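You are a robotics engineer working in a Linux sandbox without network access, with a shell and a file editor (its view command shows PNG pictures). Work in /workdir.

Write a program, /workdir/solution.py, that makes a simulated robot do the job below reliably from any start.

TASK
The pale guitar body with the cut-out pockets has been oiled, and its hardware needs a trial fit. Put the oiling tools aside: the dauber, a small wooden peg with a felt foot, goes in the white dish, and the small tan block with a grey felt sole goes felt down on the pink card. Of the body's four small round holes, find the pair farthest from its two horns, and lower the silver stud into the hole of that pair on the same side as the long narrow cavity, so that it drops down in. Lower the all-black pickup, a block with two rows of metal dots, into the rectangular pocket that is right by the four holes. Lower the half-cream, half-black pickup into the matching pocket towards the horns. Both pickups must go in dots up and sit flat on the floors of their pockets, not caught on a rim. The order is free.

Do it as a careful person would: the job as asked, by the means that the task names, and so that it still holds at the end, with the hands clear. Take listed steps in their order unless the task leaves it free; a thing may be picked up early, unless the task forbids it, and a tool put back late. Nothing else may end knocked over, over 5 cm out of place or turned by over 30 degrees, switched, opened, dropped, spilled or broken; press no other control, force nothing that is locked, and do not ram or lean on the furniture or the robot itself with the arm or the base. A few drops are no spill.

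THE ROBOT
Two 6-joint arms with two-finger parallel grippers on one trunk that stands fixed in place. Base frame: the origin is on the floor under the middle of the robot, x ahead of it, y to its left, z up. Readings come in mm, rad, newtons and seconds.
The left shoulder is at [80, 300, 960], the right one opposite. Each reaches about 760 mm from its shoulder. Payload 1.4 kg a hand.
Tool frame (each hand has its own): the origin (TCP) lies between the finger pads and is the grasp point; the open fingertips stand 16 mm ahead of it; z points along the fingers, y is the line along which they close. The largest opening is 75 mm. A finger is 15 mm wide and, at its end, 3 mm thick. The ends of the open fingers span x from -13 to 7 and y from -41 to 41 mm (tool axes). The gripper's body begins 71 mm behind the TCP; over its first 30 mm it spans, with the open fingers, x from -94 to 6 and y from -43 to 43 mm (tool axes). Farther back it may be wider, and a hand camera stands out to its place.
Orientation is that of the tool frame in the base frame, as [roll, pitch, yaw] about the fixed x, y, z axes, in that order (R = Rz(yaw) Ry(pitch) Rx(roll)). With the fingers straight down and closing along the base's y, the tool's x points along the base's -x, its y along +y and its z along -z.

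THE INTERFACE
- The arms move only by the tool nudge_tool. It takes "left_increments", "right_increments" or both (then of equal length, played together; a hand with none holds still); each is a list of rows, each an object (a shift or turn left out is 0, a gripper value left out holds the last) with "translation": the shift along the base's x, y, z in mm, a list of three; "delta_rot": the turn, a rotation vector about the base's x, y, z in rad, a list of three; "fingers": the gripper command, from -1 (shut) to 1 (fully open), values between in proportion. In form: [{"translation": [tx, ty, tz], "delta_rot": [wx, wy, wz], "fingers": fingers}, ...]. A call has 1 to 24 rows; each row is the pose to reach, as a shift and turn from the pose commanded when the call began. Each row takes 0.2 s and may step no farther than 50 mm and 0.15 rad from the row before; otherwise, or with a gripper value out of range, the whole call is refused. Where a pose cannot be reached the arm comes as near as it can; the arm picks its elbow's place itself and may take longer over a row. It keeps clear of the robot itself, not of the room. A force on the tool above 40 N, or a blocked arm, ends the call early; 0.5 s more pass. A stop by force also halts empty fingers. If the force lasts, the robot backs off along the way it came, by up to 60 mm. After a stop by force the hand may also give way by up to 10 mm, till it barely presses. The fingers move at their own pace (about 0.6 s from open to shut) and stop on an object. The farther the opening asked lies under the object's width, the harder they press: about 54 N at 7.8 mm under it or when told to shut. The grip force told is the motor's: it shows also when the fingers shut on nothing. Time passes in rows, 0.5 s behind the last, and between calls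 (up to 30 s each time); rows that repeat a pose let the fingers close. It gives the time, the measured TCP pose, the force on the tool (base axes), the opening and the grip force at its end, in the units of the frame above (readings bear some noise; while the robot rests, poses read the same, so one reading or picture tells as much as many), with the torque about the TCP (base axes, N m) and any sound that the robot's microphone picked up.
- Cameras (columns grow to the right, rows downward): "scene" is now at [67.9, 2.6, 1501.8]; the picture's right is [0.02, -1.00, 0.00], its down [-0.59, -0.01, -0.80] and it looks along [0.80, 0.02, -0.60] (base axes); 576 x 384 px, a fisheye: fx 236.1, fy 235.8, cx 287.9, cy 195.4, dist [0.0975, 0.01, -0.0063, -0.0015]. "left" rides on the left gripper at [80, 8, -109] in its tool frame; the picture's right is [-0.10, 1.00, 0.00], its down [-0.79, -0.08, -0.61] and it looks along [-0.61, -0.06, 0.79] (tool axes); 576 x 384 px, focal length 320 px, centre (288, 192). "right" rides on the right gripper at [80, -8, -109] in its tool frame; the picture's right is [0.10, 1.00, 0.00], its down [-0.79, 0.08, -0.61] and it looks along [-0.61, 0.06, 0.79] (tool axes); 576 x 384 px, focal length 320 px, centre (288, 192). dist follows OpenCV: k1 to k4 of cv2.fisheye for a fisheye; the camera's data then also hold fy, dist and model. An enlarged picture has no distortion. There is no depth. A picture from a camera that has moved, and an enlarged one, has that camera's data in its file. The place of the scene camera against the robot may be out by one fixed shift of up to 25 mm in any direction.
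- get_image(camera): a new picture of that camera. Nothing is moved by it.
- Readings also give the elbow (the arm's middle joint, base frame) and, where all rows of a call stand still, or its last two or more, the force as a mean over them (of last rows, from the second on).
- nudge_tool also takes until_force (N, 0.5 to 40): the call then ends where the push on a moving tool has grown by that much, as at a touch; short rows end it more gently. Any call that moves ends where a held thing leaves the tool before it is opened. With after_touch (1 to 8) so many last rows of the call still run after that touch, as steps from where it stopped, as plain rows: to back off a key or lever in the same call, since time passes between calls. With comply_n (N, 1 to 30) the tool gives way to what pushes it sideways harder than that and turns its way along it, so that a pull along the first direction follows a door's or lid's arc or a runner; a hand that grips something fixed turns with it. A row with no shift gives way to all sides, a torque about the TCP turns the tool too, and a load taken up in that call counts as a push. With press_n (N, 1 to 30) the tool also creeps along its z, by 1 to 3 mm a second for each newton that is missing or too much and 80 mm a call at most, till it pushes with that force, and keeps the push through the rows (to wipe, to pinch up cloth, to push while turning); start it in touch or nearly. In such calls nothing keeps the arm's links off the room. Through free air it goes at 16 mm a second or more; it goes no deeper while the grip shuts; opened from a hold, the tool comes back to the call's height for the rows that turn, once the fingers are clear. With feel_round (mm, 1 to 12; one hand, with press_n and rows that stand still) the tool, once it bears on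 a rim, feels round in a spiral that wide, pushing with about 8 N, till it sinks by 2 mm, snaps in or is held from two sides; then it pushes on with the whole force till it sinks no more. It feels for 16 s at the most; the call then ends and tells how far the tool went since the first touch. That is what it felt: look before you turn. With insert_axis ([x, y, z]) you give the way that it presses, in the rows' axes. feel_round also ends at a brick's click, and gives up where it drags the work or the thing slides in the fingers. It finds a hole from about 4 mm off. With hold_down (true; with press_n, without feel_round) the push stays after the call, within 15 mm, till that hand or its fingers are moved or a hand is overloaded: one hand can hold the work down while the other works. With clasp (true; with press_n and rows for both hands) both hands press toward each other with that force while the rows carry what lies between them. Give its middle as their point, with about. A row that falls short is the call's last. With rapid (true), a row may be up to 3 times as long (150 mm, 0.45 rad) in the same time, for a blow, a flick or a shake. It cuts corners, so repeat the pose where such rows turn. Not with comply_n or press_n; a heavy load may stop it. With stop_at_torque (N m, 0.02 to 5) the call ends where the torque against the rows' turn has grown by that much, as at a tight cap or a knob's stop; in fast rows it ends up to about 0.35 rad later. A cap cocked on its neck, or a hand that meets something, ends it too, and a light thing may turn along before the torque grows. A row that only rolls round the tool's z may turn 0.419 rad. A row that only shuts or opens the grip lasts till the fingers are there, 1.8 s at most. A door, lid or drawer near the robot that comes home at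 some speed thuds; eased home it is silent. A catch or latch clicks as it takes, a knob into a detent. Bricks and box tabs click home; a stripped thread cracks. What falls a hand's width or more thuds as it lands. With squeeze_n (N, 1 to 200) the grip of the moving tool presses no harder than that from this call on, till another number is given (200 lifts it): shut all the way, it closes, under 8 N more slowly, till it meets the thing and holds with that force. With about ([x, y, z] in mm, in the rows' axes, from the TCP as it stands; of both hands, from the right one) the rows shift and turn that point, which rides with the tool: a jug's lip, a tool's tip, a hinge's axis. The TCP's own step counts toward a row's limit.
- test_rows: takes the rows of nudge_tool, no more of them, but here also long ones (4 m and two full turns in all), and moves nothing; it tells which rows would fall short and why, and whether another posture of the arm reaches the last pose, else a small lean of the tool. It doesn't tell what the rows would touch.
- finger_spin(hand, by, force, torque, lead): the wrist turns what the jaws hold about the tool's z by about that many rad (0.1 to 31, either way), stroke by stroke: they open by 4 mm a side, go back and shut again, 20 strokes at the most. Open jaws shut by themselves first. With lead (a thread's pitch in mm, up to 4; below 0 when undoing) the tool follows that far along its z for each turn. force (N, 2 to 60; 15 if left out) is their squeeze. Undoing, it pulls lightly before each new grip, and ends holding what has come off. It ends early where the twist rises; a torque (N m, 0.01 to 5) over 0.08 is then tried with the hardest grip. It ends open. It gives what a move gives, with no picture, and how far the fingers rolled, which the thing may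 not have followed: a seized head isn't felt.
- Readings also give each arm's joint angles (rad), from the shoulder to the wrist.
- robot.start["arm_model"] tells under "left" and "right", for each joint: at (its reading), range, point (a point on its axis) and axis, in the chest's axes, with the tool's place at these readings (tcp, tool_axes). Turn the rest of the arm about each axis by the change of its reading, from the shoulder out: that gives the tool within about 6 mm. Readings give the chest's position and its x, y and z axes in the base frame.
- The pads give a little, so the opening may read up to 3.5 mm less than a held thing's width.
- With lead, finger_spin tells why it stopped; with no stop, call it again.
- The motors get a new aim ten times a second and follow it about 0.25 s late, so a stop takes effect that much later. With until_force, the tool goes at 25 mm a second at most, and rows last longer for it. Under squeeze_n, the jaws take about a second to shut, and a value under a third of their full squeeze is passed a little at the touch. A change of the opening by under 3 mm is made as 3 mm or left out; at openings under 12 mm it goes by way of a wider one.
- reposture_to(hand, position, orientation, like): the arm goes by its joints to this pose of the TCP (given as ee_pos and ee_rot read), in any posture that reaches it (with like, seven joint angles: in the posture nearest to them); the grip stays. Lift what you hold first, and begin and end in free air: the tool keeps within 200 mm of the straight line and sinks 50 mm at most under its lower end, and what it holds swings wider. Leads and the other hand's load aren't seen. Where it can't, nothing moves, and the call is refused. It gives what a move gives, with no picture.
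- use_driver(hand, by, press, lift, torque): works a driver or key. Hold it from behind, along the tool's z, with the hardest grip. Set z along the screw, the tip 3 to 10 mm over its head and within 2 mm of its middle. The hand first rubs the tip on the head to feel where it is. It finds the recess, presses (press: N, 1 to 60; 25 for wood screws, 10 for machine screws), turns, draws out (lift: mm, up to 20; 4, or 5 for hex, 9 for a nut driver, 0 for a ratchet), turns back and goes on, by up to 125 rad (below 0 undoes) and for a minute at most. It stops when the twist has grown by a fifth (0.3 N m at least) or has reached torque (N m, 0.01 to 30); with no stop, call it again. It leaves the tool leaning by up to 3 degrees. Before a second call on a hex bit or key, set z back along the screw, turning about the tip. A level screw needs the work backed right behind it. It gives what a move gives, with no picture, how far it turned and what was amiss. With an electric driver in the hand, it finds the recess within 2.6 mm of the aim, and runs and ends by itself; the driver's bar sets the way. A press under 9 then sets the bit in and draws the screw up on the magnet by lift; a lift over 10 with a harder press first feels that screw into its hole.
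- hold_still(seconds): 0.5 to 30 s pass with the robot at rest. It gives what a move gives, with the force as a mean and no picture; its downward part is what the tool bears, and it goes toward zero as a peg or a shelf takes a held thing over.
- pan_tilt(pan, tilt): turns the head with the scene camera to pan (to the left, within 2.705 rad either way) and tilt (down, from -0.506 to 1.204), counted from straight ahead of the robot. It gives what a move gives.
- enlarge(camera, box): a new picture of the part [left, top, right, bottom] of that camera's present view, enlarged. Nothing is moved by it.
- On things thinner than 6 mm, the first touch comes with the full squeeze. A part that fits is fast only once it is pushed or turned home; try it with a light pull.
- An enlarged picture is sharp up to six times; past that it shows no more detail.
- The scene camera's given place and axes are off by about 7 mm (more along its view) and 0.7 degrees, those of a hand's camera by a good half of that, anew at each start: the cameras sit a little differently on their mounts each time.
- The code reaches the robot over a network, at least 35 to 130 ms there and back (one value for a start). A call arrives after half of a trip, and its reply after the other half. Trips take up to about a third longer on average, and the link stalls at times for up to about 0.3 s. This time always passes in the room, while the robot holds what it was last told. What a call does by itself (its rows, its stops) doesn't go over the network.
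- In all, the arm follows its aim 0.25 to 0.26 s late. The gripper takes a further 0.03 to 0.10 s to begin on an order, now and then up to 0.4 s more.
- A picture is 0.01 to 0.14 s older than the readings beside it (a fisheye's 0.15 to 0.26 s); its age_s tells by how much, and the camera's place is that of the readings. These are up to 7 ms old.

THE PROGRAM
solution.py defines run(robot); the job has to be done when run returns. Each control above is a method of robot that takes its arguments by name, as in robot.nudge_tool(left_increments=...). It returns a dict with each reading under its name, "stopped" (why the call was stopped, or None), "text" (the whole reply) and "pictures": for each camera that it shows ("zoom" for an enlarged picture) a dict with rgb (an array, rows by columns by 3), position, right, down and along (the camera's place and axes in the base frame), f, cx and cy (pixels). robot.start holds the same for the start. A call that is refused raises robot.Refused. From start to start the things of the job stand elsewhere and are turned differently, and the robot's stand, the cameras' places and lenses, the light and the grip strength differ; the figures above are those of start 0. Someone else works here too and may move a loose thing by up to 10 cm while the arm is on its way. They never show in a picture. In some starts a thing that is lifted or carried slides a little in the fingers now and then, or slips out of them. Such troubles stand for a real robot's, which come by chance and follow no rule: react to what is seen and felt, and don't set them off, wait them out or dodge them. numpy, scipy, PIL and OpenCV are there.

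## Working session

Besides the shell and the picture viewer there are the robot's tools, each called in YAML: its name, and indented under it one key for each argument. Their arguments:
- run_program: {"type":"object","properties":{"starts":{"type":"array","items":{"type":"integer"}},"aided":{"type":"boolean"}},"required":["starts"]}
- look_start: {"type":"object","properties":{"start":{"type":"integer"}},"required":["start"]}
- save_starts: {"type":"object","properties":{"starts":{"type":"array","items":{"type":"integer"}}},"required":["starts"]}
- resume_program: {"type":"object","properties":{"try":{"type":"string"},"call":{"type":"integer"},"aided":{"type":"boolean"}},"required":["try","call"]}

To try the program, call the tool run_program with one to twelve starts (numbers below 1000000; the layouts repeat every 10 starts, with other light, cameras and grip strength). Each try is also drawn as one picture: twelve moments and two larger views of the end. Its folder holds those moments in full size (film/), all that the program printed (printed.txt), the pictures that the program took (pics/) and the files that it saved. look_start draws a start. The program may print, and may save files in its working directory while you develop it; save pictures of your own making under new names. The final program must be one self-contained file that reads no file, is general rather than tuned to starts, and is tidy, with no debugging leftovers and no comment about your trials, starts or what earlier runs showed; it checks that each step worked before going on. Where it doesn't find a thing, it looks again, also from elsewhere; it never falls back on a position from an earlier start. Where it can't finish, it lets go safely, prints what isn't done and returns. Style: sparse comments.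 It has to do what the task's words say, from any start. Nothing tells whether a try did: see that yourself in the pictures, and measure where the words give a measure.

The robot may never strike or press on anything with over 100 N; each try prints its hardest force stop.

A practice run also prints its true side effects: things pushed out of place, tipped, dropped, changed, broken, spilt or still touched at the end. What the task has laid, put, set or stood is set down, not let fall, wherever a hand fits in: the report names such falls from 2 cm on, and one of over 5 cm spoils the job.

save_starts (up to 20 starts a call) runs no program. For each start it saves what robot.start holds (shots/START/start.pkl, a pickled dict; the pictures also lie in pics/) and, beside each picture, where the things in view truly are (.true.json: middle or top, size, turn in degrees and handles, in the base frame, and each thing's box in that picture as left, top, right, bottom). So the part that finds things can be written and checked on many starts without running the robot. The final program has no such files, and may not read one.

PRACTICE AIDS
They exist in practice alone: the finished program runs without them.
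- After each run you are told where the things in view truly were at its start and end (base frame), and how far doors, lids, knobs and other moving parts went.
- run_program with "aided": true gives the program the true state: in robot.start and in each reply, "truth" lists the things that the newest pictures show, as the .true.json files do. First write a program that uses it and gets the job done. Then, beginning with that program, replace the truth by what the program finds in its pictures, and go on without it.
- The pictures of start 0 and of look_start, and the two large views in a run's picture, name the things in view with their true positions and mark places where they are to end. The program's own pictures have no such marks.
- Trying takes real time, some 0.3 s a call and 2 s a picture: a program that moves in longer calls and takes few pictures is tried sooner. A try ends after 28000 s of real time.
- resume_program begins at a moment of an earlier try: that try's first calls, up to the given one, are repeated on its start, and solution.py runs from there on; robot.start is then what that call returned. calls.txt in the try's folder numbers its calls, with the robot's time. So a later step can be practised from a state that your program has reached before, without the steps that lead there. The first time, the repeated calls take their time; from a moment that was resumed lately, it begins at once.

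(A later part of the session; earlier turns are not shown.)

```bash
cd /workdir/dev; cat parts/g_job.py
```

```text
# ---------------------------------------------------------------- choosing grips

Grip = namedtuple("Grip", "cost arm tool width")
NO_GRIP = Grip(np.inf, None, None, 0)
TILTS, SWINGS = np.arange(15, 56, 2.5) * DEG, np.arange(-60, 61, 5) * DEG
LOOKOUTS = (-130, 520, 45), (-260, 380, 0), (-230, 230, 0), (-200, 140, 30)  # from the guitar: x, y, degrees inward


def opening(width):
    return min(width + 18, 75)


def strain(world, heights, arm, tool, body):
    """What it costs to have the hand there, for want of reach or of clearance."""
    room = min(arm.room(tool), arm.room(raised(tool, 15)) + 0.05)
    clear = world.clearance(heights, apply(tool, body)) if room > 0.1 else -1
    return 8 * max(0.45 - room, 0) + 0.3 * max(6 - clear, 0) if clear >= 2 else np.inf


def grips(world, heights, arms, thing, T, opened=opening, kinds=None):
    """The best grip on a thing at T for each arm, pair of faces and tilt of the hand."""
    point = apply(T, thing.grip_height * UP)
    found = {}
    for arm, (angle, width, short) in itertools.product(arms, kinds or thing.grips):
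        azimuth, body = arm.azimuth(point), arm.body(opened(width))
        if thing.period:
            headings = bearing(T[:, 0]) + angle + np.array([0, np.pi])
        else:
            headings = azimuth + np.arange(-60, 61, 15) * DEG
        for heading, tilt in itertools.product(headings, TILTS):
            aside = abs(wrap(heading - azimuth))
            if aside > 110 * DEG:
                continue
            tool = pose(point - short * turn(heading * UP)[:, 0], hand_axes(heading, tilt)) @ pose(-PAD)
            cost = strain(world, heights, arm, tool, body) + 0.4 * aside ** 2 + 2 * (tilt - 30 * DEG) ** 2
            cost += 0.5 * (width > 60) + 0.02 * short
            key = arm.side, angle, short, tilt
            if cost < found.get(key, NO_GRIP).cost:
                found[key] = Grip(cost, arm, tool, width)
    return found


def pinches(world, heights, arm, thing):
    """Grips on a tipped thing that close along one of its own axes."""
    shape, axes = thing.shape, thing.T[:3, :3].T
    lines = [(shape.middle, *line) for line in zip(axes, np.ptp(shape.points, axis=0))]
    if not thing.period:
        lines[:2] = [(solid.mean(0), unit(np.cross(axes[2], UP)), np.ptp(solid[:, 0])) for solid, _, _ in shape.solids]
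    for (point, axis, width), sign, tilt, rise in itertools.product(lines, (1, -1), SWINGS, (0, 3, 6)):
        if abs(axis[2]) < 0.6:
            level = hand_axes(bearing(sign * axis) - np.pi / 2, tilt)
            rolled = turn(np.arcsin(sign * axis[2]) * np.cross(level[:, 1], UP)) @ level
            tool = pose(apply(thing.T, point) + rise * UP, rolled) @ pose(-PAD)
            cost = strain(world, heights, arm, tool, arm.body(opening(width))) + 0.5 * tilt ** 2 + 0.05 * rise
            if cost < np.inf:
                yield Grip(cost, arm, tool, width)


def stands(world, heights, arm):
    """For each tilt and heading of the hand, the pose over bare bench that strains it least."""
    bare = (widened(world.taken(heights), 20) == 0) & (np.abs(world.grid - arm.shoulder - [420, 0, 0]) < 150).all(2)
    spots, body = world.grid[::12, ::12][bare[::12, ::12]], arm.body(75)
    space = 2 * cv2.distanceTransform(np.uint8(heights <= BENCH + 3), cv2.DIST_L2, 3)
    heights = heights + 20 * (heights > BENCH + 3)

    def rated(spot, aside, tilt):
        tool = pose(spot + 35 * UP, hand_axes(arm.azimuth(spot) + aside * DEG, tilt)) @ pose(-PAD)
        return strain(world, heights, arm, tool, body), tool
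    cramps = [min(rated(spot, 0, 50 * DEG)[0], 2) - min(space[world.cell(spot)], 130) / 100 for spot in spots]
    for tilt, aside in itertools.product(SWINGS, (0, -65, 65, -90, 90)) if cramps else ():
        costs, tools = zip(*(rated(spot, aside, tilt) for spot in spots))
        if min(costs) < np.inf:
            yield tools[np.add(costs, cramps).argmin()]


def rightings(world, heights, arm, thing):
    """Ways to set a tipped thing down so that it settles upright, or else so that it can be righted from there."""
    size = thing.shape.points.max(0)
    limits = 0.7 * np.arctan2(2 * size[1], size[2]), 17 * DEG, 17 * DEG
    for pick, stand in itertools.product(pinches(world, heights, arm, thing), stands(world, heights, arm)):
        T = stand @ inv(pick.tool) @ thing.T
        quarters = round(lean_of(T) / (90 * DEG))
        askew = abs(lean_of(T) - quarters * 90 * DEG) / limits[quarters]
        if askew < 1:
            place = raised(stand, BENCH - apply(T, thing.shape.points)[:, 2].min())
            outward = turn(arm.azimuth(T[:3, 3]) * UP)[:, 0] @ T[:3, :3]
            ahead = 0, 6.5 + 2 * outward[2], 10 + 2 * abs(outward[0])  # it is best righted with its foot outward
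            cost = pick.cost + strain(world, heights, arm, place, arm.body(pick.width + 12)) + 2 * askew
            yield cost + ahead[quarters], pick, place


def cheapest(found):
    return min(found, key=lambda grip: grip.cost, default=NO_GRIP)


def pairing(picks, places):
    """The cheapest pair of grips that agree in arm, faces and tilt, with its cost."""
    pairs = [(pick.cost + places[key].cost, pick, places[key]) for key, pick in picks.items() if key in places]
    return min(pairs, key=lambda pair: pair[0], default=(np.inf, None, None))


# ---------------------------------------------------------------- the job

class Job:
    def __init__(self, robot):
        self.robot = robot
        self.world = World(robot)
        self.arms = [Arm(robot, side) for side in ("left", "right")]
        self.dauber, self.block, self.cream, self.black, self.stud, self.dish, self.card = self.world.things
        self.seats = {self.cream: NECK_POCKET, self.black: BRIDGE_POCKET, self.stud: STUD_HOLE}
        self.play = {self.cream: 3.0, self.black: 3.0, self.stud: 0.35}
        self.holders = {self.dauber: self.dish, self.block: self.card}
        self.order = [self.dauber, self.block, self.cream, self.black, self.stud]
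        self.setbacks, self.misses = Counter(), Counter()

    def goal(self, thing):
        if thing in self.seats:
            return self.world.guitar @ self.seats[thing]
        holder = self.holders[thing]
        return raised(holder.T, 2 if holder is self.card else 3.5)

    def started(self, thing):
        """Whether this is the stud, and it sticks in its hole."""
        if thing is not self.stud or thing.T is None:
            return False
        return thing.T[2, 3] < TOP - 3 and np.linalg.norm((thing.T - self.goal(thing))[:2, 3]) < 8

    def release_pose(self, thing, goal):
        """Where the thing is let go: the fingers have no room in a pocket or a hole."""
        return raised(goal, {self.stud: 26, self.cream: 12, self.black: 12}.get(thing, 0))

    def relays(self, thing, heights, picks, places):
        """Ways by a bare spot of the bench or of the guitar's top, where the thing can be taken anew."""
        world = self.world
        supports = [(BENCH, widened(world.taken(heights), 4), np.arange(560, 380, -5))]
        if thing.period:  # broad enough to bridge the holes
            supports.append((TOP, widened(np.uint8(heights != TOP), 4), np.arange(440, 620, 5)))
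        foot = box(np.linspace(-1, 1, 9), np.linspace(-1, 1, 5), [0]) * thing.shape.points.max(0)
        ys = world.guitar[1, 3] + np.arange(-130, 171, 20)
        options = []
        for (level, taken, xs), y, yaw in itertools.product(supports, ys, np.arange(0, 180, 20) * DEG):
            spots = (pose((x, y, level), yaw * UP) for x in xs)
            spot = next((T for T in spots if not taken[world.cell(apply(T, foot))].any()), None)
            if spot is not None:
                between = grips(world, heights, self.arms, thing, spot)
                first, second = pairing(picks, between), pairing(between, places)
                options.append((first[0] + second[0], *first[1:], spot))
        return options

    def drags(self, thing, heights):
        """Ways to draw a thing over the bench, pinched at any angle, to where it can be taken squarely."""
        world, points = self.world, apply(thing.T, thing.shape.points)
        kinds = [(a, np.ptp(thing.shape.points @ turn(a * UP)[:, 1]), 0) for a in np.arange(0, 180, 15) * DEG]
        picks = self.wary(thing, grips(world, heights, self.arms, thing, thing.T, kinds=kinds)).values()
        front = apply(world.guitar, GUITAR_EDGES[0])[:, 0].min()  # the bench is sure to reach that far
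        for course, length in itertools.product(np.arange(80, 281, 20) * DEG, (30, 60, 90)):
            way = np.linspace(0, length, 10)[1:, None, None] * turn(course * UP)[:, 0]
            if heights[world.cell(points + way)].max() <= BENCH and (points + way)[..., 0].min() > front:
                pinch = cheapest(one for one in picks if one.arm.room(pose(way[-1, 0]) @ one.tool) > 0.1
                                 and world.clearance(heights, apply(one.tool, one.arm.body(75)) + way) > 2)
                after = cheapest(grips(world, heights, self.arms, thing, pose(way[-1, 0]) @ thing.T).values())
                yield pinch.cost + after.cost + length / 300, pinch, way[-1, 0]

    def wary(self, thing, found):
        """The grips, with those of a kind that has failed made dearer."""
        return {key: grip._replace(cost=grip.cost + 0.3 * self.setbacks[thing, grip.arm, grip.width])
                for key, grip in found.items()}

    def choose(self, thing):
        """The grip for taking the thing, and what to do with it then."""
        world = self.world
        heights = world.heights(2, but=thing)
        if self.started(thing):  # held by its head's rim, it goes all the way with the fingers clear of the wood
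            pick = cheapest(grips(world, heights, self.arms, thing, raised(thing.T, 6.2)).values())
            if pick.arm is None:
                raise Failed("no arm can push the stud down")
            return pick, partial(self.press_home, pick.arm)
        if thing.astray and lean_of(thing.T) > 8 * DEG:
            options = [(cost + 0.5 * self.setbacks[thing, arm, pick.width], pick, place)
                       for arm in self.arms for cost, pick, place in rightings(world, heights, arm, thing)]
            cost, pick, place = min(options, key=lambda option: option[0], default=(np.inf, None, None))
            if cost == np.inf:
                raise Failed(f"no arm can right the {thing.name}")
            return pick, partial(self.lay, pick.arm, place)
        picks = self.wary(thing, grips(world, heights, self.arms, thing, thing.T))
        if thing in (self.cream, self.black) and cheapest(picks.values()).cost > 2:
            cost, pinch, shift = min(self.drags(thing, heights), key=lambda option: option[0], default=(np.inf, 0, 0))
            if cost < cheapest(picks.values()).cost:
                return pinch, partial(self.drag, pinch.arm, shift)
        goal = self.release_pose(thing, self.goal(thing))
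        eased = heights - 4 * (thing in self.seats)
        options = []
        for degrees in (0, 15, -15, 30, -30, 45, -45, 60, -60, 75, -75, 90) if thing is self.block else (0,):
            turned = goal @ pose(rot=degrees * DEG * UP)
            places = self.wary(thing, grips(world, eased, self.arms, thing, turned, lambda width: width + 8))
            cost, pick, place = pairing(picks, places)
            options.append((cost + abs(degrees) / 60, pick, place, None))
        if min(option[0] for option in options) > 1.5:
            options += [(cost + 1, *rest) for cost, *rest in self.relays(thing, heights, picks, places)]
        cost, pick, place, spot = min(options, key=lambda option: option[0])
        if pick is None or cost == np.inf:
            raise Failed(f"no arm can bring the {thing.name} to its place")
        return pick, partial(self.put, place, spot)

    def cross(self, arm, goal, gap=None):
        """Takes the hand to a pose, just high enough above all that is known to stand on the way."""
        world = self.world
        heights = world.heights(12, but=arm.held)
        points = arm.body(max(arm.gap, gap or 0))
        if arm.held:
            points = np.vstack([points, apply(arm.hold, arm.held.shape.points)])
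        start = arm.tool
        for level in min(start[2, 3], goal[2, 3]) + np.arange(0, 200, 8):
            ends = [arm.eased(raised(T, max(level - T[2, 3], 0))) for T in (start, goal)]
            way = [ends[0], *arm.path(*ends, 10)]
            if min(world.clearance(heights, apply(T, points)) for T in way) > 30:
                break
        if level > start[2, 3] + 3:
            arm.move(ends[0], step=20)
            arm.settle(ends[0], 8, 5, 3 * DEG, 2)
        arm.move(ends[1], gap=gap)
        if level > goal[2, 3] + 3:
            arm.move(arm.eased(goal), step=20)

    def take(self, thing, grip):
        world, arm = self.world, grip.arm
        relative = inv(thing.T) @ grip.tool

        def approach(height):
            return arm.above(thing.T @ relative, height)

        def sight(reach):
            return world.sight_thing(arm, thing, world.hand_view(arm, apply(thing.T, 1.2 * thing.shape.points)), reach)

        def lost():
            if not self.started(thing):
                thing.T = None
            return Failed(f"the {thing.name} is not where it was")
        self.cross(arm, approach(55), opening(grip.width))
        world.sight_guitar(arm, [world.hand_view(arm)])
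        if not sight(12):
            raise lost()
        arm.settle(approach(22), 2, 3, tries=3)
        if not sight(5):
            raise lost()
        arm.move(approach(4), step=8)
        sight(3)
        if not arm.settle(approach(0), 1.0, 1.2, tries=4) and not arm.settle(approach(0), 2.2, 2.2, 1.5 * DEG, 4):
            raise Failed(f"the fingers do not get round the {thing.name}")
        hold = inv(arm.tool) @ thing.T
        arm.set_gap(0)
        widths = [width for _, width, _ in thing.grips]
        least = grip.width if grip.width in widths else min(grip.width, *widths)  # pinched askew, it may turn square
        if not least - 5 < arm.gap < grip.width + 2.5:
            arm.set_gap(opening(grip.width))
            raise Failed(f"the fingers did not close on the {thing.name}")
        arm.held, arm.origin = thing, thing.T
        arm.hold = arm.first_hold = pose((0, -apply(hold @ relative, PAD)[1], 0)) @ hold

    def look(self, arm, goal):
        """Measures the held thing against the fingers, and the hand against the guitar if that is in view."""
        world, thing = self.world, arm.held
        points = np.vstack([apply(T, thing.shape.points) for T in (arm.tool @ arm.hold, goal)])
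        views = [world.hand_view(arm), world.hand_view(arm, points)]
        world.sight_held(arm, views[1])
        seen = world.sight_guitar(arm, views)
        thing.T = arm.tool @ arm.hold
        return seen

    def sunk(self, arm, mouth):
        """Looks how far the held thing's foot is below the guitar's top."""
        if not self.look(arm, mouth):
            raise Failed("the guitar body is not where it was")
        return TOP - arm.held.T[2, 3]

    def hover(self, arm, aim, lengthwise, sideways):
        """Steers the held thing by sight till it hangs level just over the aim, within these tolerances."""
        for _ in range(10):
            self.sunk(arm, aim)
            miss = twist_between(arm.held.T, aim)
            aside = miss[:3] @ arm.tool[:3, 1]
            skew = np.linalg.norm(miss[3:]) > 1.2 * DEG
            if miss[2] > -5 and np.linalg.norm(miss[:2]) < lengthwise and abs(aside) < sideways and not skew:
                return True
            step = 0.8 * np.r_[miss[:2], max(miss[2] + 3, -8), miss[3:] * skew]
            arm.move(nudged(arm.held.T, step) @ inv(arm.hold))
        return False

    def lift_clear(self, arm, mouth):
        for _ in range(7):
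            arm.move(raised(arm.tool, min(TOP + 10 - arm.held.T[2, 3], 12)))
            if self.sunk(arm, mouth) < -6:
                return
        raise Failed(f"the {arm.held.name} is caught")

    def insert_pickup(self, arm, mouth, width):
        """Lowers the pickup into its pocket as far as the fingers can go without touching the wood."""
        thing, hand = arm.held, arm.body(width + 10)
        heights = self.world.heights(10, but=thing)
        ahead = np.cross(arm.tool[:3, 1], UP)
        for offset in (0, -1.3, 1.3, 0, -2.6, 2.6):  # sight is least sure along its own line
            if not self.hover(arm, pose(offset * ahead) @ mouth, 1.15, 1.15):
                continue
            down, inside = 4.5 + thing.T[2, 3] - TOP, False
            for push in range(6):
                arm.move(raised(arm.tool, -min(down, 9)))
                sunk = self.sunk(arm, mouth)
                spare = min(self.world.clearance(heights, apply(arm.tool, hand)) - 2.5, 15 - sunk)
                inside = (inside or sunk > 2.5) and lean_of(thing.T) < 4 * DEG
                if inside and spare > -1.5 and (spare < 2 or push > 1 and sunk > 4):
                    return
                if not inside and (push or sunk > 2.5):
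                    break
                down = spare if inside else 4.5 - sunk
            self.lift_clear(arm, mouth)
        raise Failed(f"the {thing.name} does not go into its pocket")

    def start_stud(self, arm, mouth):
        """Lets the stud's tip weave lightly over the snug hole, and pushes it in far enough to stand by itself."""
        left = arm.tool[:3, 1]
        ahead = np.cross(left, UP)
        rows = np.arange(-2, 109)
        weave = (np.outer(np.interp(rows, (0, 104, 108), (0, 7.5, 4)), ahead)
                 + np.outer(np.interp(rows, np.r_[0, 4:104:8, 104], np.r_[0, 3.2 * (-1) ** np.arange(13), 0]), left))
        offsets = ((0, 0), (0, 0), (0, 0), (-1.5, 1), (1.5, -1), (-1.5, -1), (1.5, 1))
        for (farther, aside), deeper in zip(2 * offsets, itertools.cycle((2, 3.5, 1))):
            self.hover(arm, pose((farther - 3) * ahead + aside * left) @ mouth, 1.5, 0.7)
            touching = raised(arm.reading, TOP - deeper - self.stud.T[2, 3])
            descent = [(T, 0) for T in arm.path(arm.reading, touching, 2)]
            arm.press(8, 3, descent + [(pose(shift) @ touching, 0.7) for shift in weave])
            sunk, gain = self.sunk(arm, mouth), np.inf
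            for force in (11, 12, 13, 14):  # in doubt, push on: pulling it out of the hole swings it in the fingers
                if -2 < sunk < 6.3 and (sunk > 2 or gain > 1):
                    arm.press(force, 4)
                    gain = self.sunk(arm, mouth) - sunk
                    sunk += gain
            if sunk >= 6.3:
                return
            self.lift_clear(arm, mouth)
            self.world.sight_swing(arm)
        raise Failed("the stud does not go into its hole")

    def press_home(self, arm):
        goal = self.goal(self.stud)
        height = self.stud.T[2, 3] - goal[2, 3]
        for force in (10, 12, 12, 13, 13, 14):
            arm.press(force, min(height, 6))
            before, height = height, TOP - goal[2, 3] - self.sunk(arm, arm.held.T)
            if height < 0.7 or height < 3 and before - height < 0.4:
                break
        self.let_go(arm, self.stud.T)
        self.world.sight_seated(arm, self.stud, self.play[self.stud])

    def drag(self, arm, shift):
        arm.move(pose(shift + 2 * UP) @ arm.tool, step=6)
        self.let_go(arm, pose(shift) @ arm.origin)

    def set_down(self, arm, goal):
        """Lowers the held thing till it stands."""
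        def height():
            return (arm.tool @ arm.hold)[2, 3] - goal[2, 3]
        arm.settle(raised(goal, max(height() - 12, 6)) @ inv(arm.hold), 2, 4, tries=3)
        stalls = 0
        for _ in range(8):
            before = height()
            if before < 0:
                return
            arm.move(raised(goal, -1.5 if before < 9 else 5) @ inv(arm.hold), step=8)
            stalls = stalls + 1 if before - height() < 0.7 else 0
            if stalls and height() < (3 if stalls == 1 else 14):  # it may have slid down in the fingers unseen
                return
        raise Failed(f"the {arm.held.name} does not go down")

    def lay(self, arm, place):
        """Turns the held thing with the hand, sets it on the bench and lets it settle there."""
        self.cross(arm, raised(place, 25))
        arm.check_grip()
        if arm.held:
            self.world.sight_guitar(arm, [self.world.hand_view(arm)])
            self.set_down(arm, place @ arm.hold)
            self.let_go(arm, None)

    def put(self, grip, spot=None):
        """Brings the held thing to its goal, or to the given spot, and lets it go."""
        world, arm, thing = self.world, grip.arm, grip.arm.held
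        holder = self.holders.get(thing) if spot is None else None
        seated = spot is None and holder is None
        goal = self.goal(thing) if spot is None else spot
        spin = wrap(bearing((grip.tool @ arm.hold)[:, 0]) - bearing(goal[:, 0]))
        goal = goal @ pose(rot=(np.round(spin / np.pi) * np.pi if thing.period and not holder else spin) * UP)
        rim = TOP if seated else BENCH + DISH_HEIGHT if holder is self.dish else goal[2, 3]
        mouth = raised(goal, rim - goal[2, 3])
        self.cross(arm, arm.above(mouth @ inv(arm.hold), 18))
        if seated and thing is self.stud:
            self.start_stud(arm, mouth)
            goal = thing.T
        elif seated:
            self.insert_pickup(arm, mouth, grip.width)
        else:
            self.look(arm, mouth)
            if holder:
                if not world.sight_thing(arm, holder, world.hand_view(arm), 15):
                    raise Failed(f"the {holder.name} is not where it was")
                goal = pose(self.goal(thing)[:3, 3], goal[:3, :3])
            self.set_down(arm, goal)
        self.let_go(arm, goal)
        if seated and thing is not self.stud:
            world.sight_seated(arm, thing, self.play[thing])

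    def let_go(self, arm, T):
        wide = min(arm.gap + 12, 75)
        arm.set_gap(wide)
        for _ in range(3):
            if arm.gap < wide - 4:  # hemmed in, the fingers would drag what they press against
                arm.set_gap(0)
                arm.move(raised(arm.tool, 5))
                arm.set_gap(wide)
        arm.held.T, arm.held = T, None
        arm.move(arm.above(arm.tool, 25), step=10)

    def put_back(self, arm):
        """Sets the held thing down where it was taken, unless it is the stud and sticks in its hole."""
        if self.started(arm.held):
            self.let_go(arm, arm.held.T)
        else:
            self.cross(arm, raised(arm.origin, 18) @ inv(arm.hold))
            self.set_down(arm, arm.origin)
            self.let_go(arm, arm.origin)

    def withdraw(self, arm):
        """Frees the hand and takes it out of the way."""
        for chances in range(4, -1, -1):
            try:
                if arm.held:
                    arm.check_grip()
                if arm.held and chances > 1:
                    self.put_back(arm)
                elif arm.held:
                    self.let_go(arm, arm.tool @ arm.hold)
                arm.move(arm.above(arm.tool, 50), step=15)
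                arm.park()
                return
            except Failed as why:
                print(why)

    def calibrate(self):
        for arm in self.arms:
            if not arm.calibrated:
                try:
                    self.world.calibrate(arm)
                finally:
                    self.withdraw(arm)

    def seek(self, thing):
        """Looks with the hands' cameras, from the side and from the front, for a thing that the head does not find."""
        self.calibrate()
        for arm in self.arms:
            try:
                for x, y, heading in LOOKOUTS:
                    at = self.world.guitar[:3, 3] + [x, y * arm.sign, 130]
                    self.cross(arm, arm.eased(pose(at, hand_axes(-heading * arm.sign * DEG, 10 * DEG))), 75)
                    if self.world.scout(arm, thing):
                        return
            finally:
                self.withdraw(arm)
        raise Failed(f"the {thing.name} is not to be seen")

    def locate(self):
        self.world.review(self.seats)
        for thing in self.world.things:
            if thing.T is None and self.misses[thing] < 2:
                try:
                    self.seek(thing)
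                except Failed as why:
                    print(why)
                    self.misses[thing] += 1
                    thing.astray = bool(thing.grips)

    def attempt(self, thing):
        self.calibrate()
        pick, sequel = self.choose(thing)
        try:
            self.take(thing, pick)
            sequel()
        except Failed as why:
            print(why)
            self.setbacks[thing, pick.arm, pick.width] += 1
        finally:
            self.withdraw(pick.arm)

    def in_place(self, thing):
        if thing.T is None or self.holders.get(thing, thing).T is None:
            return False
        miss = inv(self.goal(thing)) @ thing.T
        across = self.play.get(thing, 11) + 3
        height = 1.6 if thing is self.stud else 5
        return np.linalg.norm(miss[:2, 3]) < across and abs(miss[2, 3]) < height and lean_of(miss) < 4 * DEG

    def work(self):
        for arm in self.arms:
            arm.travel(pose(arm.reading[:3, 3] + [-15, 0, 110], arm.reading[:3, :3]))
            arm.park()
        tries = dict.fromkeys(self.order, 12)
        while True:
            self.locate()
            thing = next((thing for thing in self.order if tries[thing] > 0 and not self.in_place(thing)), None)
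            if thing is None:
                return
            if thing.T is None or self.holders.get(thing, thing).T is None:
                tries[thing] -= 6
                continue
            tries[thing] -= 1
            try:
                self.attempt(thing)
            except Failed as why:  # there may be a way once the others are gone
                print(why)
                tries[thing] -= 2
                self.order.sort(key=lambda one: one is thing)


def run(robot):
    job = Job(robot)
    try:
        job.work()
    except (Failed, robot.Refused) as why:
        print(why)
    undone = [thing.name for thing in job.order if not job.in_place(thing)]
    print("Not in place: " + ", ".join(undone) if undone else "Everything is in place.")
```

```bash
cd /workdir/dev; cat parts/a_geom.py parts/c_vision.py
```

```text
"""Trial fit of guitar hardware: clears away the oiling tools, then seats a stud and two pickups."""
import itertools
from collections import Counter, namedtuple
from functools import partial

import cv2
import numpy as np
from scipy.linalg import block_diag
from scipy.spatial.transform import Rotation

UP = np.array([0.0, 0.0, 1.0])
DEG = np.pi / 180


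class Failed(Exception):
    pass


# ---------------------------------------------------------------- geometry (mm, rad, 4 x 4 poses)

def pose(at=(0, 0, 0), rot=None):
    T = np.eye(4)
    T[:3, 3] = at
    if rot is not None:
        T[:3, :3] = turn(rot) if np.ndim(rot) == 1 else rot
    return T


def turn(vector):
    return cv2.Rodrigues(np.asarray(vector, float))[0]


def turn_between(A, B):
    return Rotation.from_matrix(B[:3, :3] @ A[:3, :3].T).as_rotvec()


def inv(T):
    return pose(-T[:3, :3].T @ T[:3, 3], T[:3, :3].T)


def apply(T, points):
    return np.asarray(points) @ T[:3, :3].T + T[:3, 3]


def nudged(T, twist):
    """T shifted by twist[:3] and turned about its own origin by twist[3:], both in the outer axes."""
    return pose(T[:3, 3] + twist[:3], turn(twist[3:]) @ T[:3, :3])


def twist_between(A, B):
    return np.r_[B[:3, 3] - A[:3, 3], turn_between(A, B)]


def raised(T, height):
    return pose(T[:3, 3] + height * UP, T[:3, :3])


def unit(v):
    return v / np.maximum(np.linalg.norm(v, axis=-1, keepdims=True), 1e-9)


def wrap(angle):
    return (angle + np.pi) % (2 * np.pi) - np.pi


def bearing(v):
    return np.arctan2(v[1], v[0])


def lean_of(T):
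    return np.arccos(np.clip(T[2, 2], -1, 1))


def spread(*sigmas):
    return np.diag(np.square(np.hstack(sigmas)))


def hand_axes(heading, tilt):
    """Tool axes with a level closing line and the fingers tilted from straight down towards the heading."""
    z = np.array([np.sin(tilt) * np.cos(heading), np.sin(tilt) * np.sin(heading), -np.cos(tilt)])
    y = np.array([-np.sin(heading), np.cos(heading), 0.0])
    return np.c_[np.cross(y, z), y, z]


def ring(radius, z, centre=(0, 0), count=24):
    a = np.arange(count) * 2 * np.pi / count
    return np.c_[centre[0] + radius * np.cos(a), centre[1] + radius * np.sin(a), np.full(count, z)]


def lathe(*profile):
    return np.vstack([ring(radius, z) for radius, z in profile])


def rounded(length, width, radius, z, y=0.0):
    a = np.linspace(0, np.pi / 2, 5)
    corner = np.c_[length / 2 - radius * (1 - np.cos(a)), width / 2 - radius * (1 - np.sin(a))]
    half = np.vstack([corner, corner[::-1] * [-1, 1]])
    return np.c_[np.vstack([half, -half]) + [0, y], np.full(20, z)]


def slab(length, width, radius, low, high, y=0.0):
    return np.vstack([rounded(length, width, radius, z, y) for z in (low, high)])


def box(xs, ys, zs):
    return np.array(list(itertools.product(xs, ys, zs)), float)


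def along(line, step):
    """Evenly spaced points of a polyline, with its direction at each."""
    run = np.r_[0, np.cumsum(np.linalg.norm(np.diff(line, axis=0), axis=1))]
    count = max(int(run[-1] / step), 1)
    s = (np.arange(count) + 0.5) * run[-1] / count
    i = np.clip(np.searchsorted(run, s) - 1, 0, len(line) - 2)
    direction = unit(line[i + 1] - line[i])
    return line[i] + direction * (s - run[i])[:, None], direction


def closed(line):
    return np.vstack([line, line[:1]])


def widened(image, radius):
    size = 2 * int(round(radius)) + 1
    return cv2.dilate(image, cv2.getStructuringElement(cv2.MORPH_ELLIPSE, (size, size)))


# ---------------------------------------------------------------- pictures and edge fitting

class View:
    """One pinhole picture, prepared for edge search."""

    def __init__(self, picture):
        self.rgb = np.ascontiguousarray(picture["rgb"], np.uint8)
        self.f = float(picture["f"])
        self.centre = np.array([picture["cx"], picture["cy"]]) - 0.5
        self.size = np.array(self.rgb.shape[1::-1])
        u, _, v = np.linalg.svd(np.array([picture["right"], picture["down"], picture["along"]]).T)
        self.told = pose(picture["position"], u @ v)
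        lab = cv2.cvtColor(self.rgb.astype(np.float32) / 255, cv2.COLOR_RGB2Lab)
        self.lab = np.dstack([cv2.GaussianBlur(lab[..., 0], (0, 0), 0.8), cv2.GaussianBlur(lab[..., 1:], (0, 0), 1.3)])
        self.hidden = np.zeros(self.rgb.shape[:2], np.uint8)

    def measure_tints(self, bench):
        """Colours against those of the bench, which fills most of this slice of the picture."""
        logs = np.log(cv2.GaussianBlur(self.rgb.astype(np.float32), (0, 0), 0.8) + 8)
        clipped = logs > np.log(258)
        shown = self.hidden[bench] == 0
        hues = (logs - logs[..., 1:2])[bench][shown & ~clipped[bench].any(2)]
        logs -= np.median(hues, 0) + np.median(logs[bench][shown][:, 1])
        red, green, blue = cv2.split(np.where(clipped, logs.max(2, keepdims=True), logs))
        self.tint = np.where(self.hidden[..., None], 0, np.dstack([green, red - green, blue - green]))

    def likeness(self, tint, sigma, leeway=1):
        return np.exp(-0.5 * (((self.tint - np.float32(tint)) / np.float32(sigma)) ** 2).sum(2) / leeway)

    def pixels(self, points):
        return self.centre + self.f * points[..., :2] / np.maximum(points[..., 2:], 5.0)

    def inside(self, pixels, margin=4):
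        return ((pixels >= margin) & (pixels < self.size - 1 - margin)).all(-1)

    def sample(self, image, pixels):
        pixels = pixels.astype(np.float32)
        return cv2.remap(image, pixels[..., 0], pixels[..., 1], cv2.INTER_LINEAR, borderMode=cv2.BORDER_REPLICATE)

    def cover(self, solids, margin=3):
        """Mask of convex solids given in the camera's frame."""
        mask = np.zeros(self.rgb.shape[:2], np.uint8)
        for solid in solids:
            solid = solid[solid[:, 2] > 10]
            if len(solid) > 2:
                corners = np.clip(self.pixels(solid), -9999, 9999).round().astype(np.int32)
                cv2.fillConvexPoly(mask, cv2.convexHull(corners), 1)
        return cv2.dilate(mask, np.ones((2 * margin + 1,) * 2, np.uint8))


class Edges:
    """Edge points of a model in one view; the outside lies to the left of each direction in the picture.

    A point's shade is the Lab change expected on the way out, or zero where any change will do.
    """

    def __init__(self, view, T, points, directions, shades, hidden=None):
        seen = apply(T, points)
        pixels = view.pixels(seen)
        keep = view.inside(pixels) & (seen[:, 2] > 20)
        at = pixels[keep].round().astype(int)
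        free = view.hidden[at[:, 1], at[:, 0]] == 0
        keep[keep] = free if hidden is None else free & (hidden[at[:, 1], at[:, 0]] == 0)
        self.view, self.points, self.shades, self.pixels = view, points[keep], shades[keep], pixels[keep]
        ahead = unit(view.pixels(apply(T, self.points + 0.05 * directions[keep])) - self.pixels)
        self.normals = np.c_[ahead[:, 1], -ahead[:, 0]]

    def motions(self, T):
        """How each point's pixel moves with a twist of the model in the camera's axes."""
        seen = apply(T, self.points)
        shift = np.zeros((len(seen), 2, 3))
        shift[:, 0, 0] = shift[:, 1, 1] = 1
        shift[:, :, 2] = -seen[:, :2] / seen[:, 2:]
        shift *= self.view.f / seen[:, 2, None, None]
        return np.dstack([shift, np.cross((seen - T[:3, 3])[:, None], shift)])

    def strength(self, change):
        expected = np.einsum("n...c,nc->n...", change, self.shades)
        free = ~self.shades.any(1)
        expected[free] = np.linalg.norm(change[free] * [1, 1.5, 1.5], axis=-1)
        return expected

    def search(self, reach):
        """Distance along each normal to the likeliest edge, and that edge's contrast."""
        steps = np.arange(-reach - 1, reach + 1.01, 0.5)
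        line = self.pixels[:, None] + self.normals[:, None] * steps[:, None]
        side = self.normals[:, None, ::-1] * [1, -1]
        profile = sum(self.view.sample(self.view.lab, line + k * side) for k in (-1.2, 0, 1.2)) / 3
        slope, steps = self.strength(profile[:, 2:] - profile[:, :-2]), steps[2:-2]
        before, here, after = slope[:, :-2], slope[:, 1:-1], slope[:, 2:]
        merit = np.where((here > before) & (here >= after), np.clip(here, 0, 10), 0)
        merit = merit * np.exp(-0.5 * (steps / reach) ** 2)
        best = np.arange(len(merit)), merit.argmax(1)
        a, b, c = before[best], here[best], after[best]
        offset = np.clip(0.25 * (a - c) / np.minimum(a - 2 * b + c, -1e-6), -0.5, 0.5)
        return steps[best[1]] + offset, np.where(merit[best] > 0, b, 0)

    def best_shift(self, reach, step):
        """The picture shift that lays these edges best on the picture's own."""
        if len(self.points) < 8:
            return np.zeros(2)
        smooth = cv2.GaussianBlur(self.view.lab, (0, 0), 0.6 * step)
        grid = np.arange(-(reach // step), reach // step + 1) * step
        shifts = np.array(list(itertools.product(grid, grid)), float)
        spots = self.pixels[:, None] + shifts
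        across = 0.5 * step * self.normals[:, None]
        change = self.view.sample(smooth, spots + across) - self.view.sample(smooth, spots - across)
        across = across[..., ::-1] * [1, -1]
        lengthwise = self.view.sample(smooth, spots + across) - self.view.sample(smooth, spots - across)
        slope = self.strength(change)
        merit = slope / (np.abs(slope) + 2 * np.linalg.norm(lengthwise, axis=-1) + 1.5)
        merit = (merit * self.view.inside(spots) * (self.view.sample(self.view.hidden, spots) == 0)).mean(0)
        return shifts[merit.argmax()]


Fit = namedtuple("Fit", "x cov share hits merit")
NEAR = [8, 8, 6, 4, 4, 3, 2]  # reaches of the edge search in pixels, round by round


def fit(views, model, place, prior, reaches, shift=None, start=None):
    """Finds the parameters x, with the prior N(0, prior), that lay a model's edges on pictures of one camera.

    place(x) is the model's pose in the camera's frame; shift = (reach, step) first slides it over the first picture.
    """
    x = np.zeros(len(prior)) if start is None else np.array(start, float)
    known = np.linalg.inv(prior)
    T = place(x)
    twists = np.array([twist_between(T, place(x + d)) / d.sum() for d in np.diag(1e-3 * np.sqrt(np.diag(prior)))]).T
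    if shift:
        edges = model(views[0], T)
        goal = edges.pixels + edges.best_shift(*shift)
        for _ in range(3 if len(goal) else 0):
            T = place(x)
            J = edges.motions(T).reshape(-1, 6) @ twists
            miss = (goal - views[0].pixels(apply(T, edges.points))).ravel()
            weight = 2.0 / len(goal)
            x = x + np.linalg.solve(known + weight * J.T @ J, weight * J.T @ miss - known @ x)
    for least in reaches:
        T = place(x)
        A, b, found = known.copy(), -known @ x, np.zeros(0)
        for view in views:
            edges = model(view, T)
            if len(edges.points) < 3:
                continue
            scale = view.f / apply(T, edges.points)[:, 2]
            reach = max(least, round(0.7 * np.median(scale)))
            miss, contrast = edges.search(reach)
            J = np.einsum("nij,ni->nj", edges.motions(T), edges.normals) @ twists
            trust = (contrast > 0.8) * np.minimum(contrast / 4, 1) / (1 + (3 * miss / reach) ** 2) ** 2
            # Neighbouring points share their errors, so many of them count no more than a few dozen.
            weight = trust / (0.15 * reach ** 2) * min(1, 60 / len(miss))
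            A += J.T @ (J * weight[:, None])
            b += J.T @ (weight * miss)
            found = np.r_[found, contrast * (np.abs(miss) < np.maximum(1.3, 0.5 * scale))]
        x = x + np.linalg.solve(A, b)
    hits, count = int((found > 1.2).sum()), max(len(found), 1)
    return Fit(x, np.linalg.inv(A), hits / count, hits, np.minimum(found / 10, 1).sum() / count)


def best_fit(views, model, place, prior, shift, start=None):
    """Tries nearer and wider searches, with and without sliding first, till one finds most of the edges."""
    fits = []
    for reaches, slide in itertools.product((NEAR, [24, 24, 20, 16, 12, 12] + NEAR), (shift, None)):
        fits.append(fit(views, model, place, prior, reaches, slide, start))
        if fits[-1].share > 0.8:
            break
    return max(fits, key=lambda found: found.hits)


class Shape:
    """A thing as a stack of convex solids, the lowest last, each with the shade of its outline and its tint.

    Marks show between two elevations; the sole's solids show from below only.
    """

    def __init__(self, solids, marks=(), sole=()):
        self.solids, self.marks, self.sole = list(solids), marks, list(sole)
        self.tints = list(dict.fromkeys(tint for _, _, tint in self.solids + self.sole))
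        self.points = np.vstack([solid for solid, _, _ in solids])
        self.skin = np.vstack([along(closed(solid), 4)[0] for solid, _, _ in solids])
        self.middle = self.points[:, 2].max() / 2 * UP

    def stencil(self, view, T, corner, size):
        """A square of the picture with the thing drawn in it, a channel to each of its tints."""
        eye, stencil = inv(T)[:3, 3], np.zeros((size, size, len(self.tints)), np.float32)
        for solid, _, tint in sorted(self.solids + self.sole * int(eye[2] < 0),
                                     key=lambda part: -np.linalg.norm(part[0].mean(0) - eye)):
            corners = (view.pixels(apply(T, solid)) - corner).round().astype(np.int32)
            cv2.fillConvexPoly(stencil, cv2.convexHull(corners), [float(tint == one) for one in self.tints])
        return stencil

    def outline(self, view, T):
        eye, hulls = inv(T)[:3, 3], []
        solids, shades, _ = zip(*self.solids, *self.sole * int(eye[2] < 0))
        for solid in solids:
            pixels = view.pixels(apply(T, solid)).astype(np.float32)
            order = cv2.convexHull(pixels, clockwise=False, returnPoints=False)[:, 0]
            hulls.append((solid[order], pixels[order]))
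        spacing = max(0.5, 3.0 * T[2, 3] / view.f)
        found = []
        for k, ((corners, _), shade) in enumerate(zip(hulls, shades)):
            if shade is None:
                continue
            points, directions = along(closed(corners), spacing)
            pixels = view.pixels(apply(T, points))
            keep = np.ones(len(points), bool)
            foremost = eye[2] < 0 and k == len(hulls) - 1
            for _, other in [] if foremost else hulls[:k] + hulls[k + 1:]:
                sides = unit(np.roll(other, -1, 0) - other)
                offset = pixels[:, None] - other
                keep &= (sides[:, 0] * offset[..., 1] - sides[:, 1] * offset[..., 0]).min(1) < 0.3
            found.append((points[keep], directions[keep], np.tile(shade, (keep.sum(), 1))))
        for line, shade, lowest, highest in self.marks:
            if lowest < unit(eye - line.mean(0))[2] <= highest:
                points, directions = along(closed(line[::-1]), spacing)
                found.append((points, directions, np.tile(shade, (len(points), 1))))
        return [np.vstack(column).astype(float) for column in zip(*found)]
```

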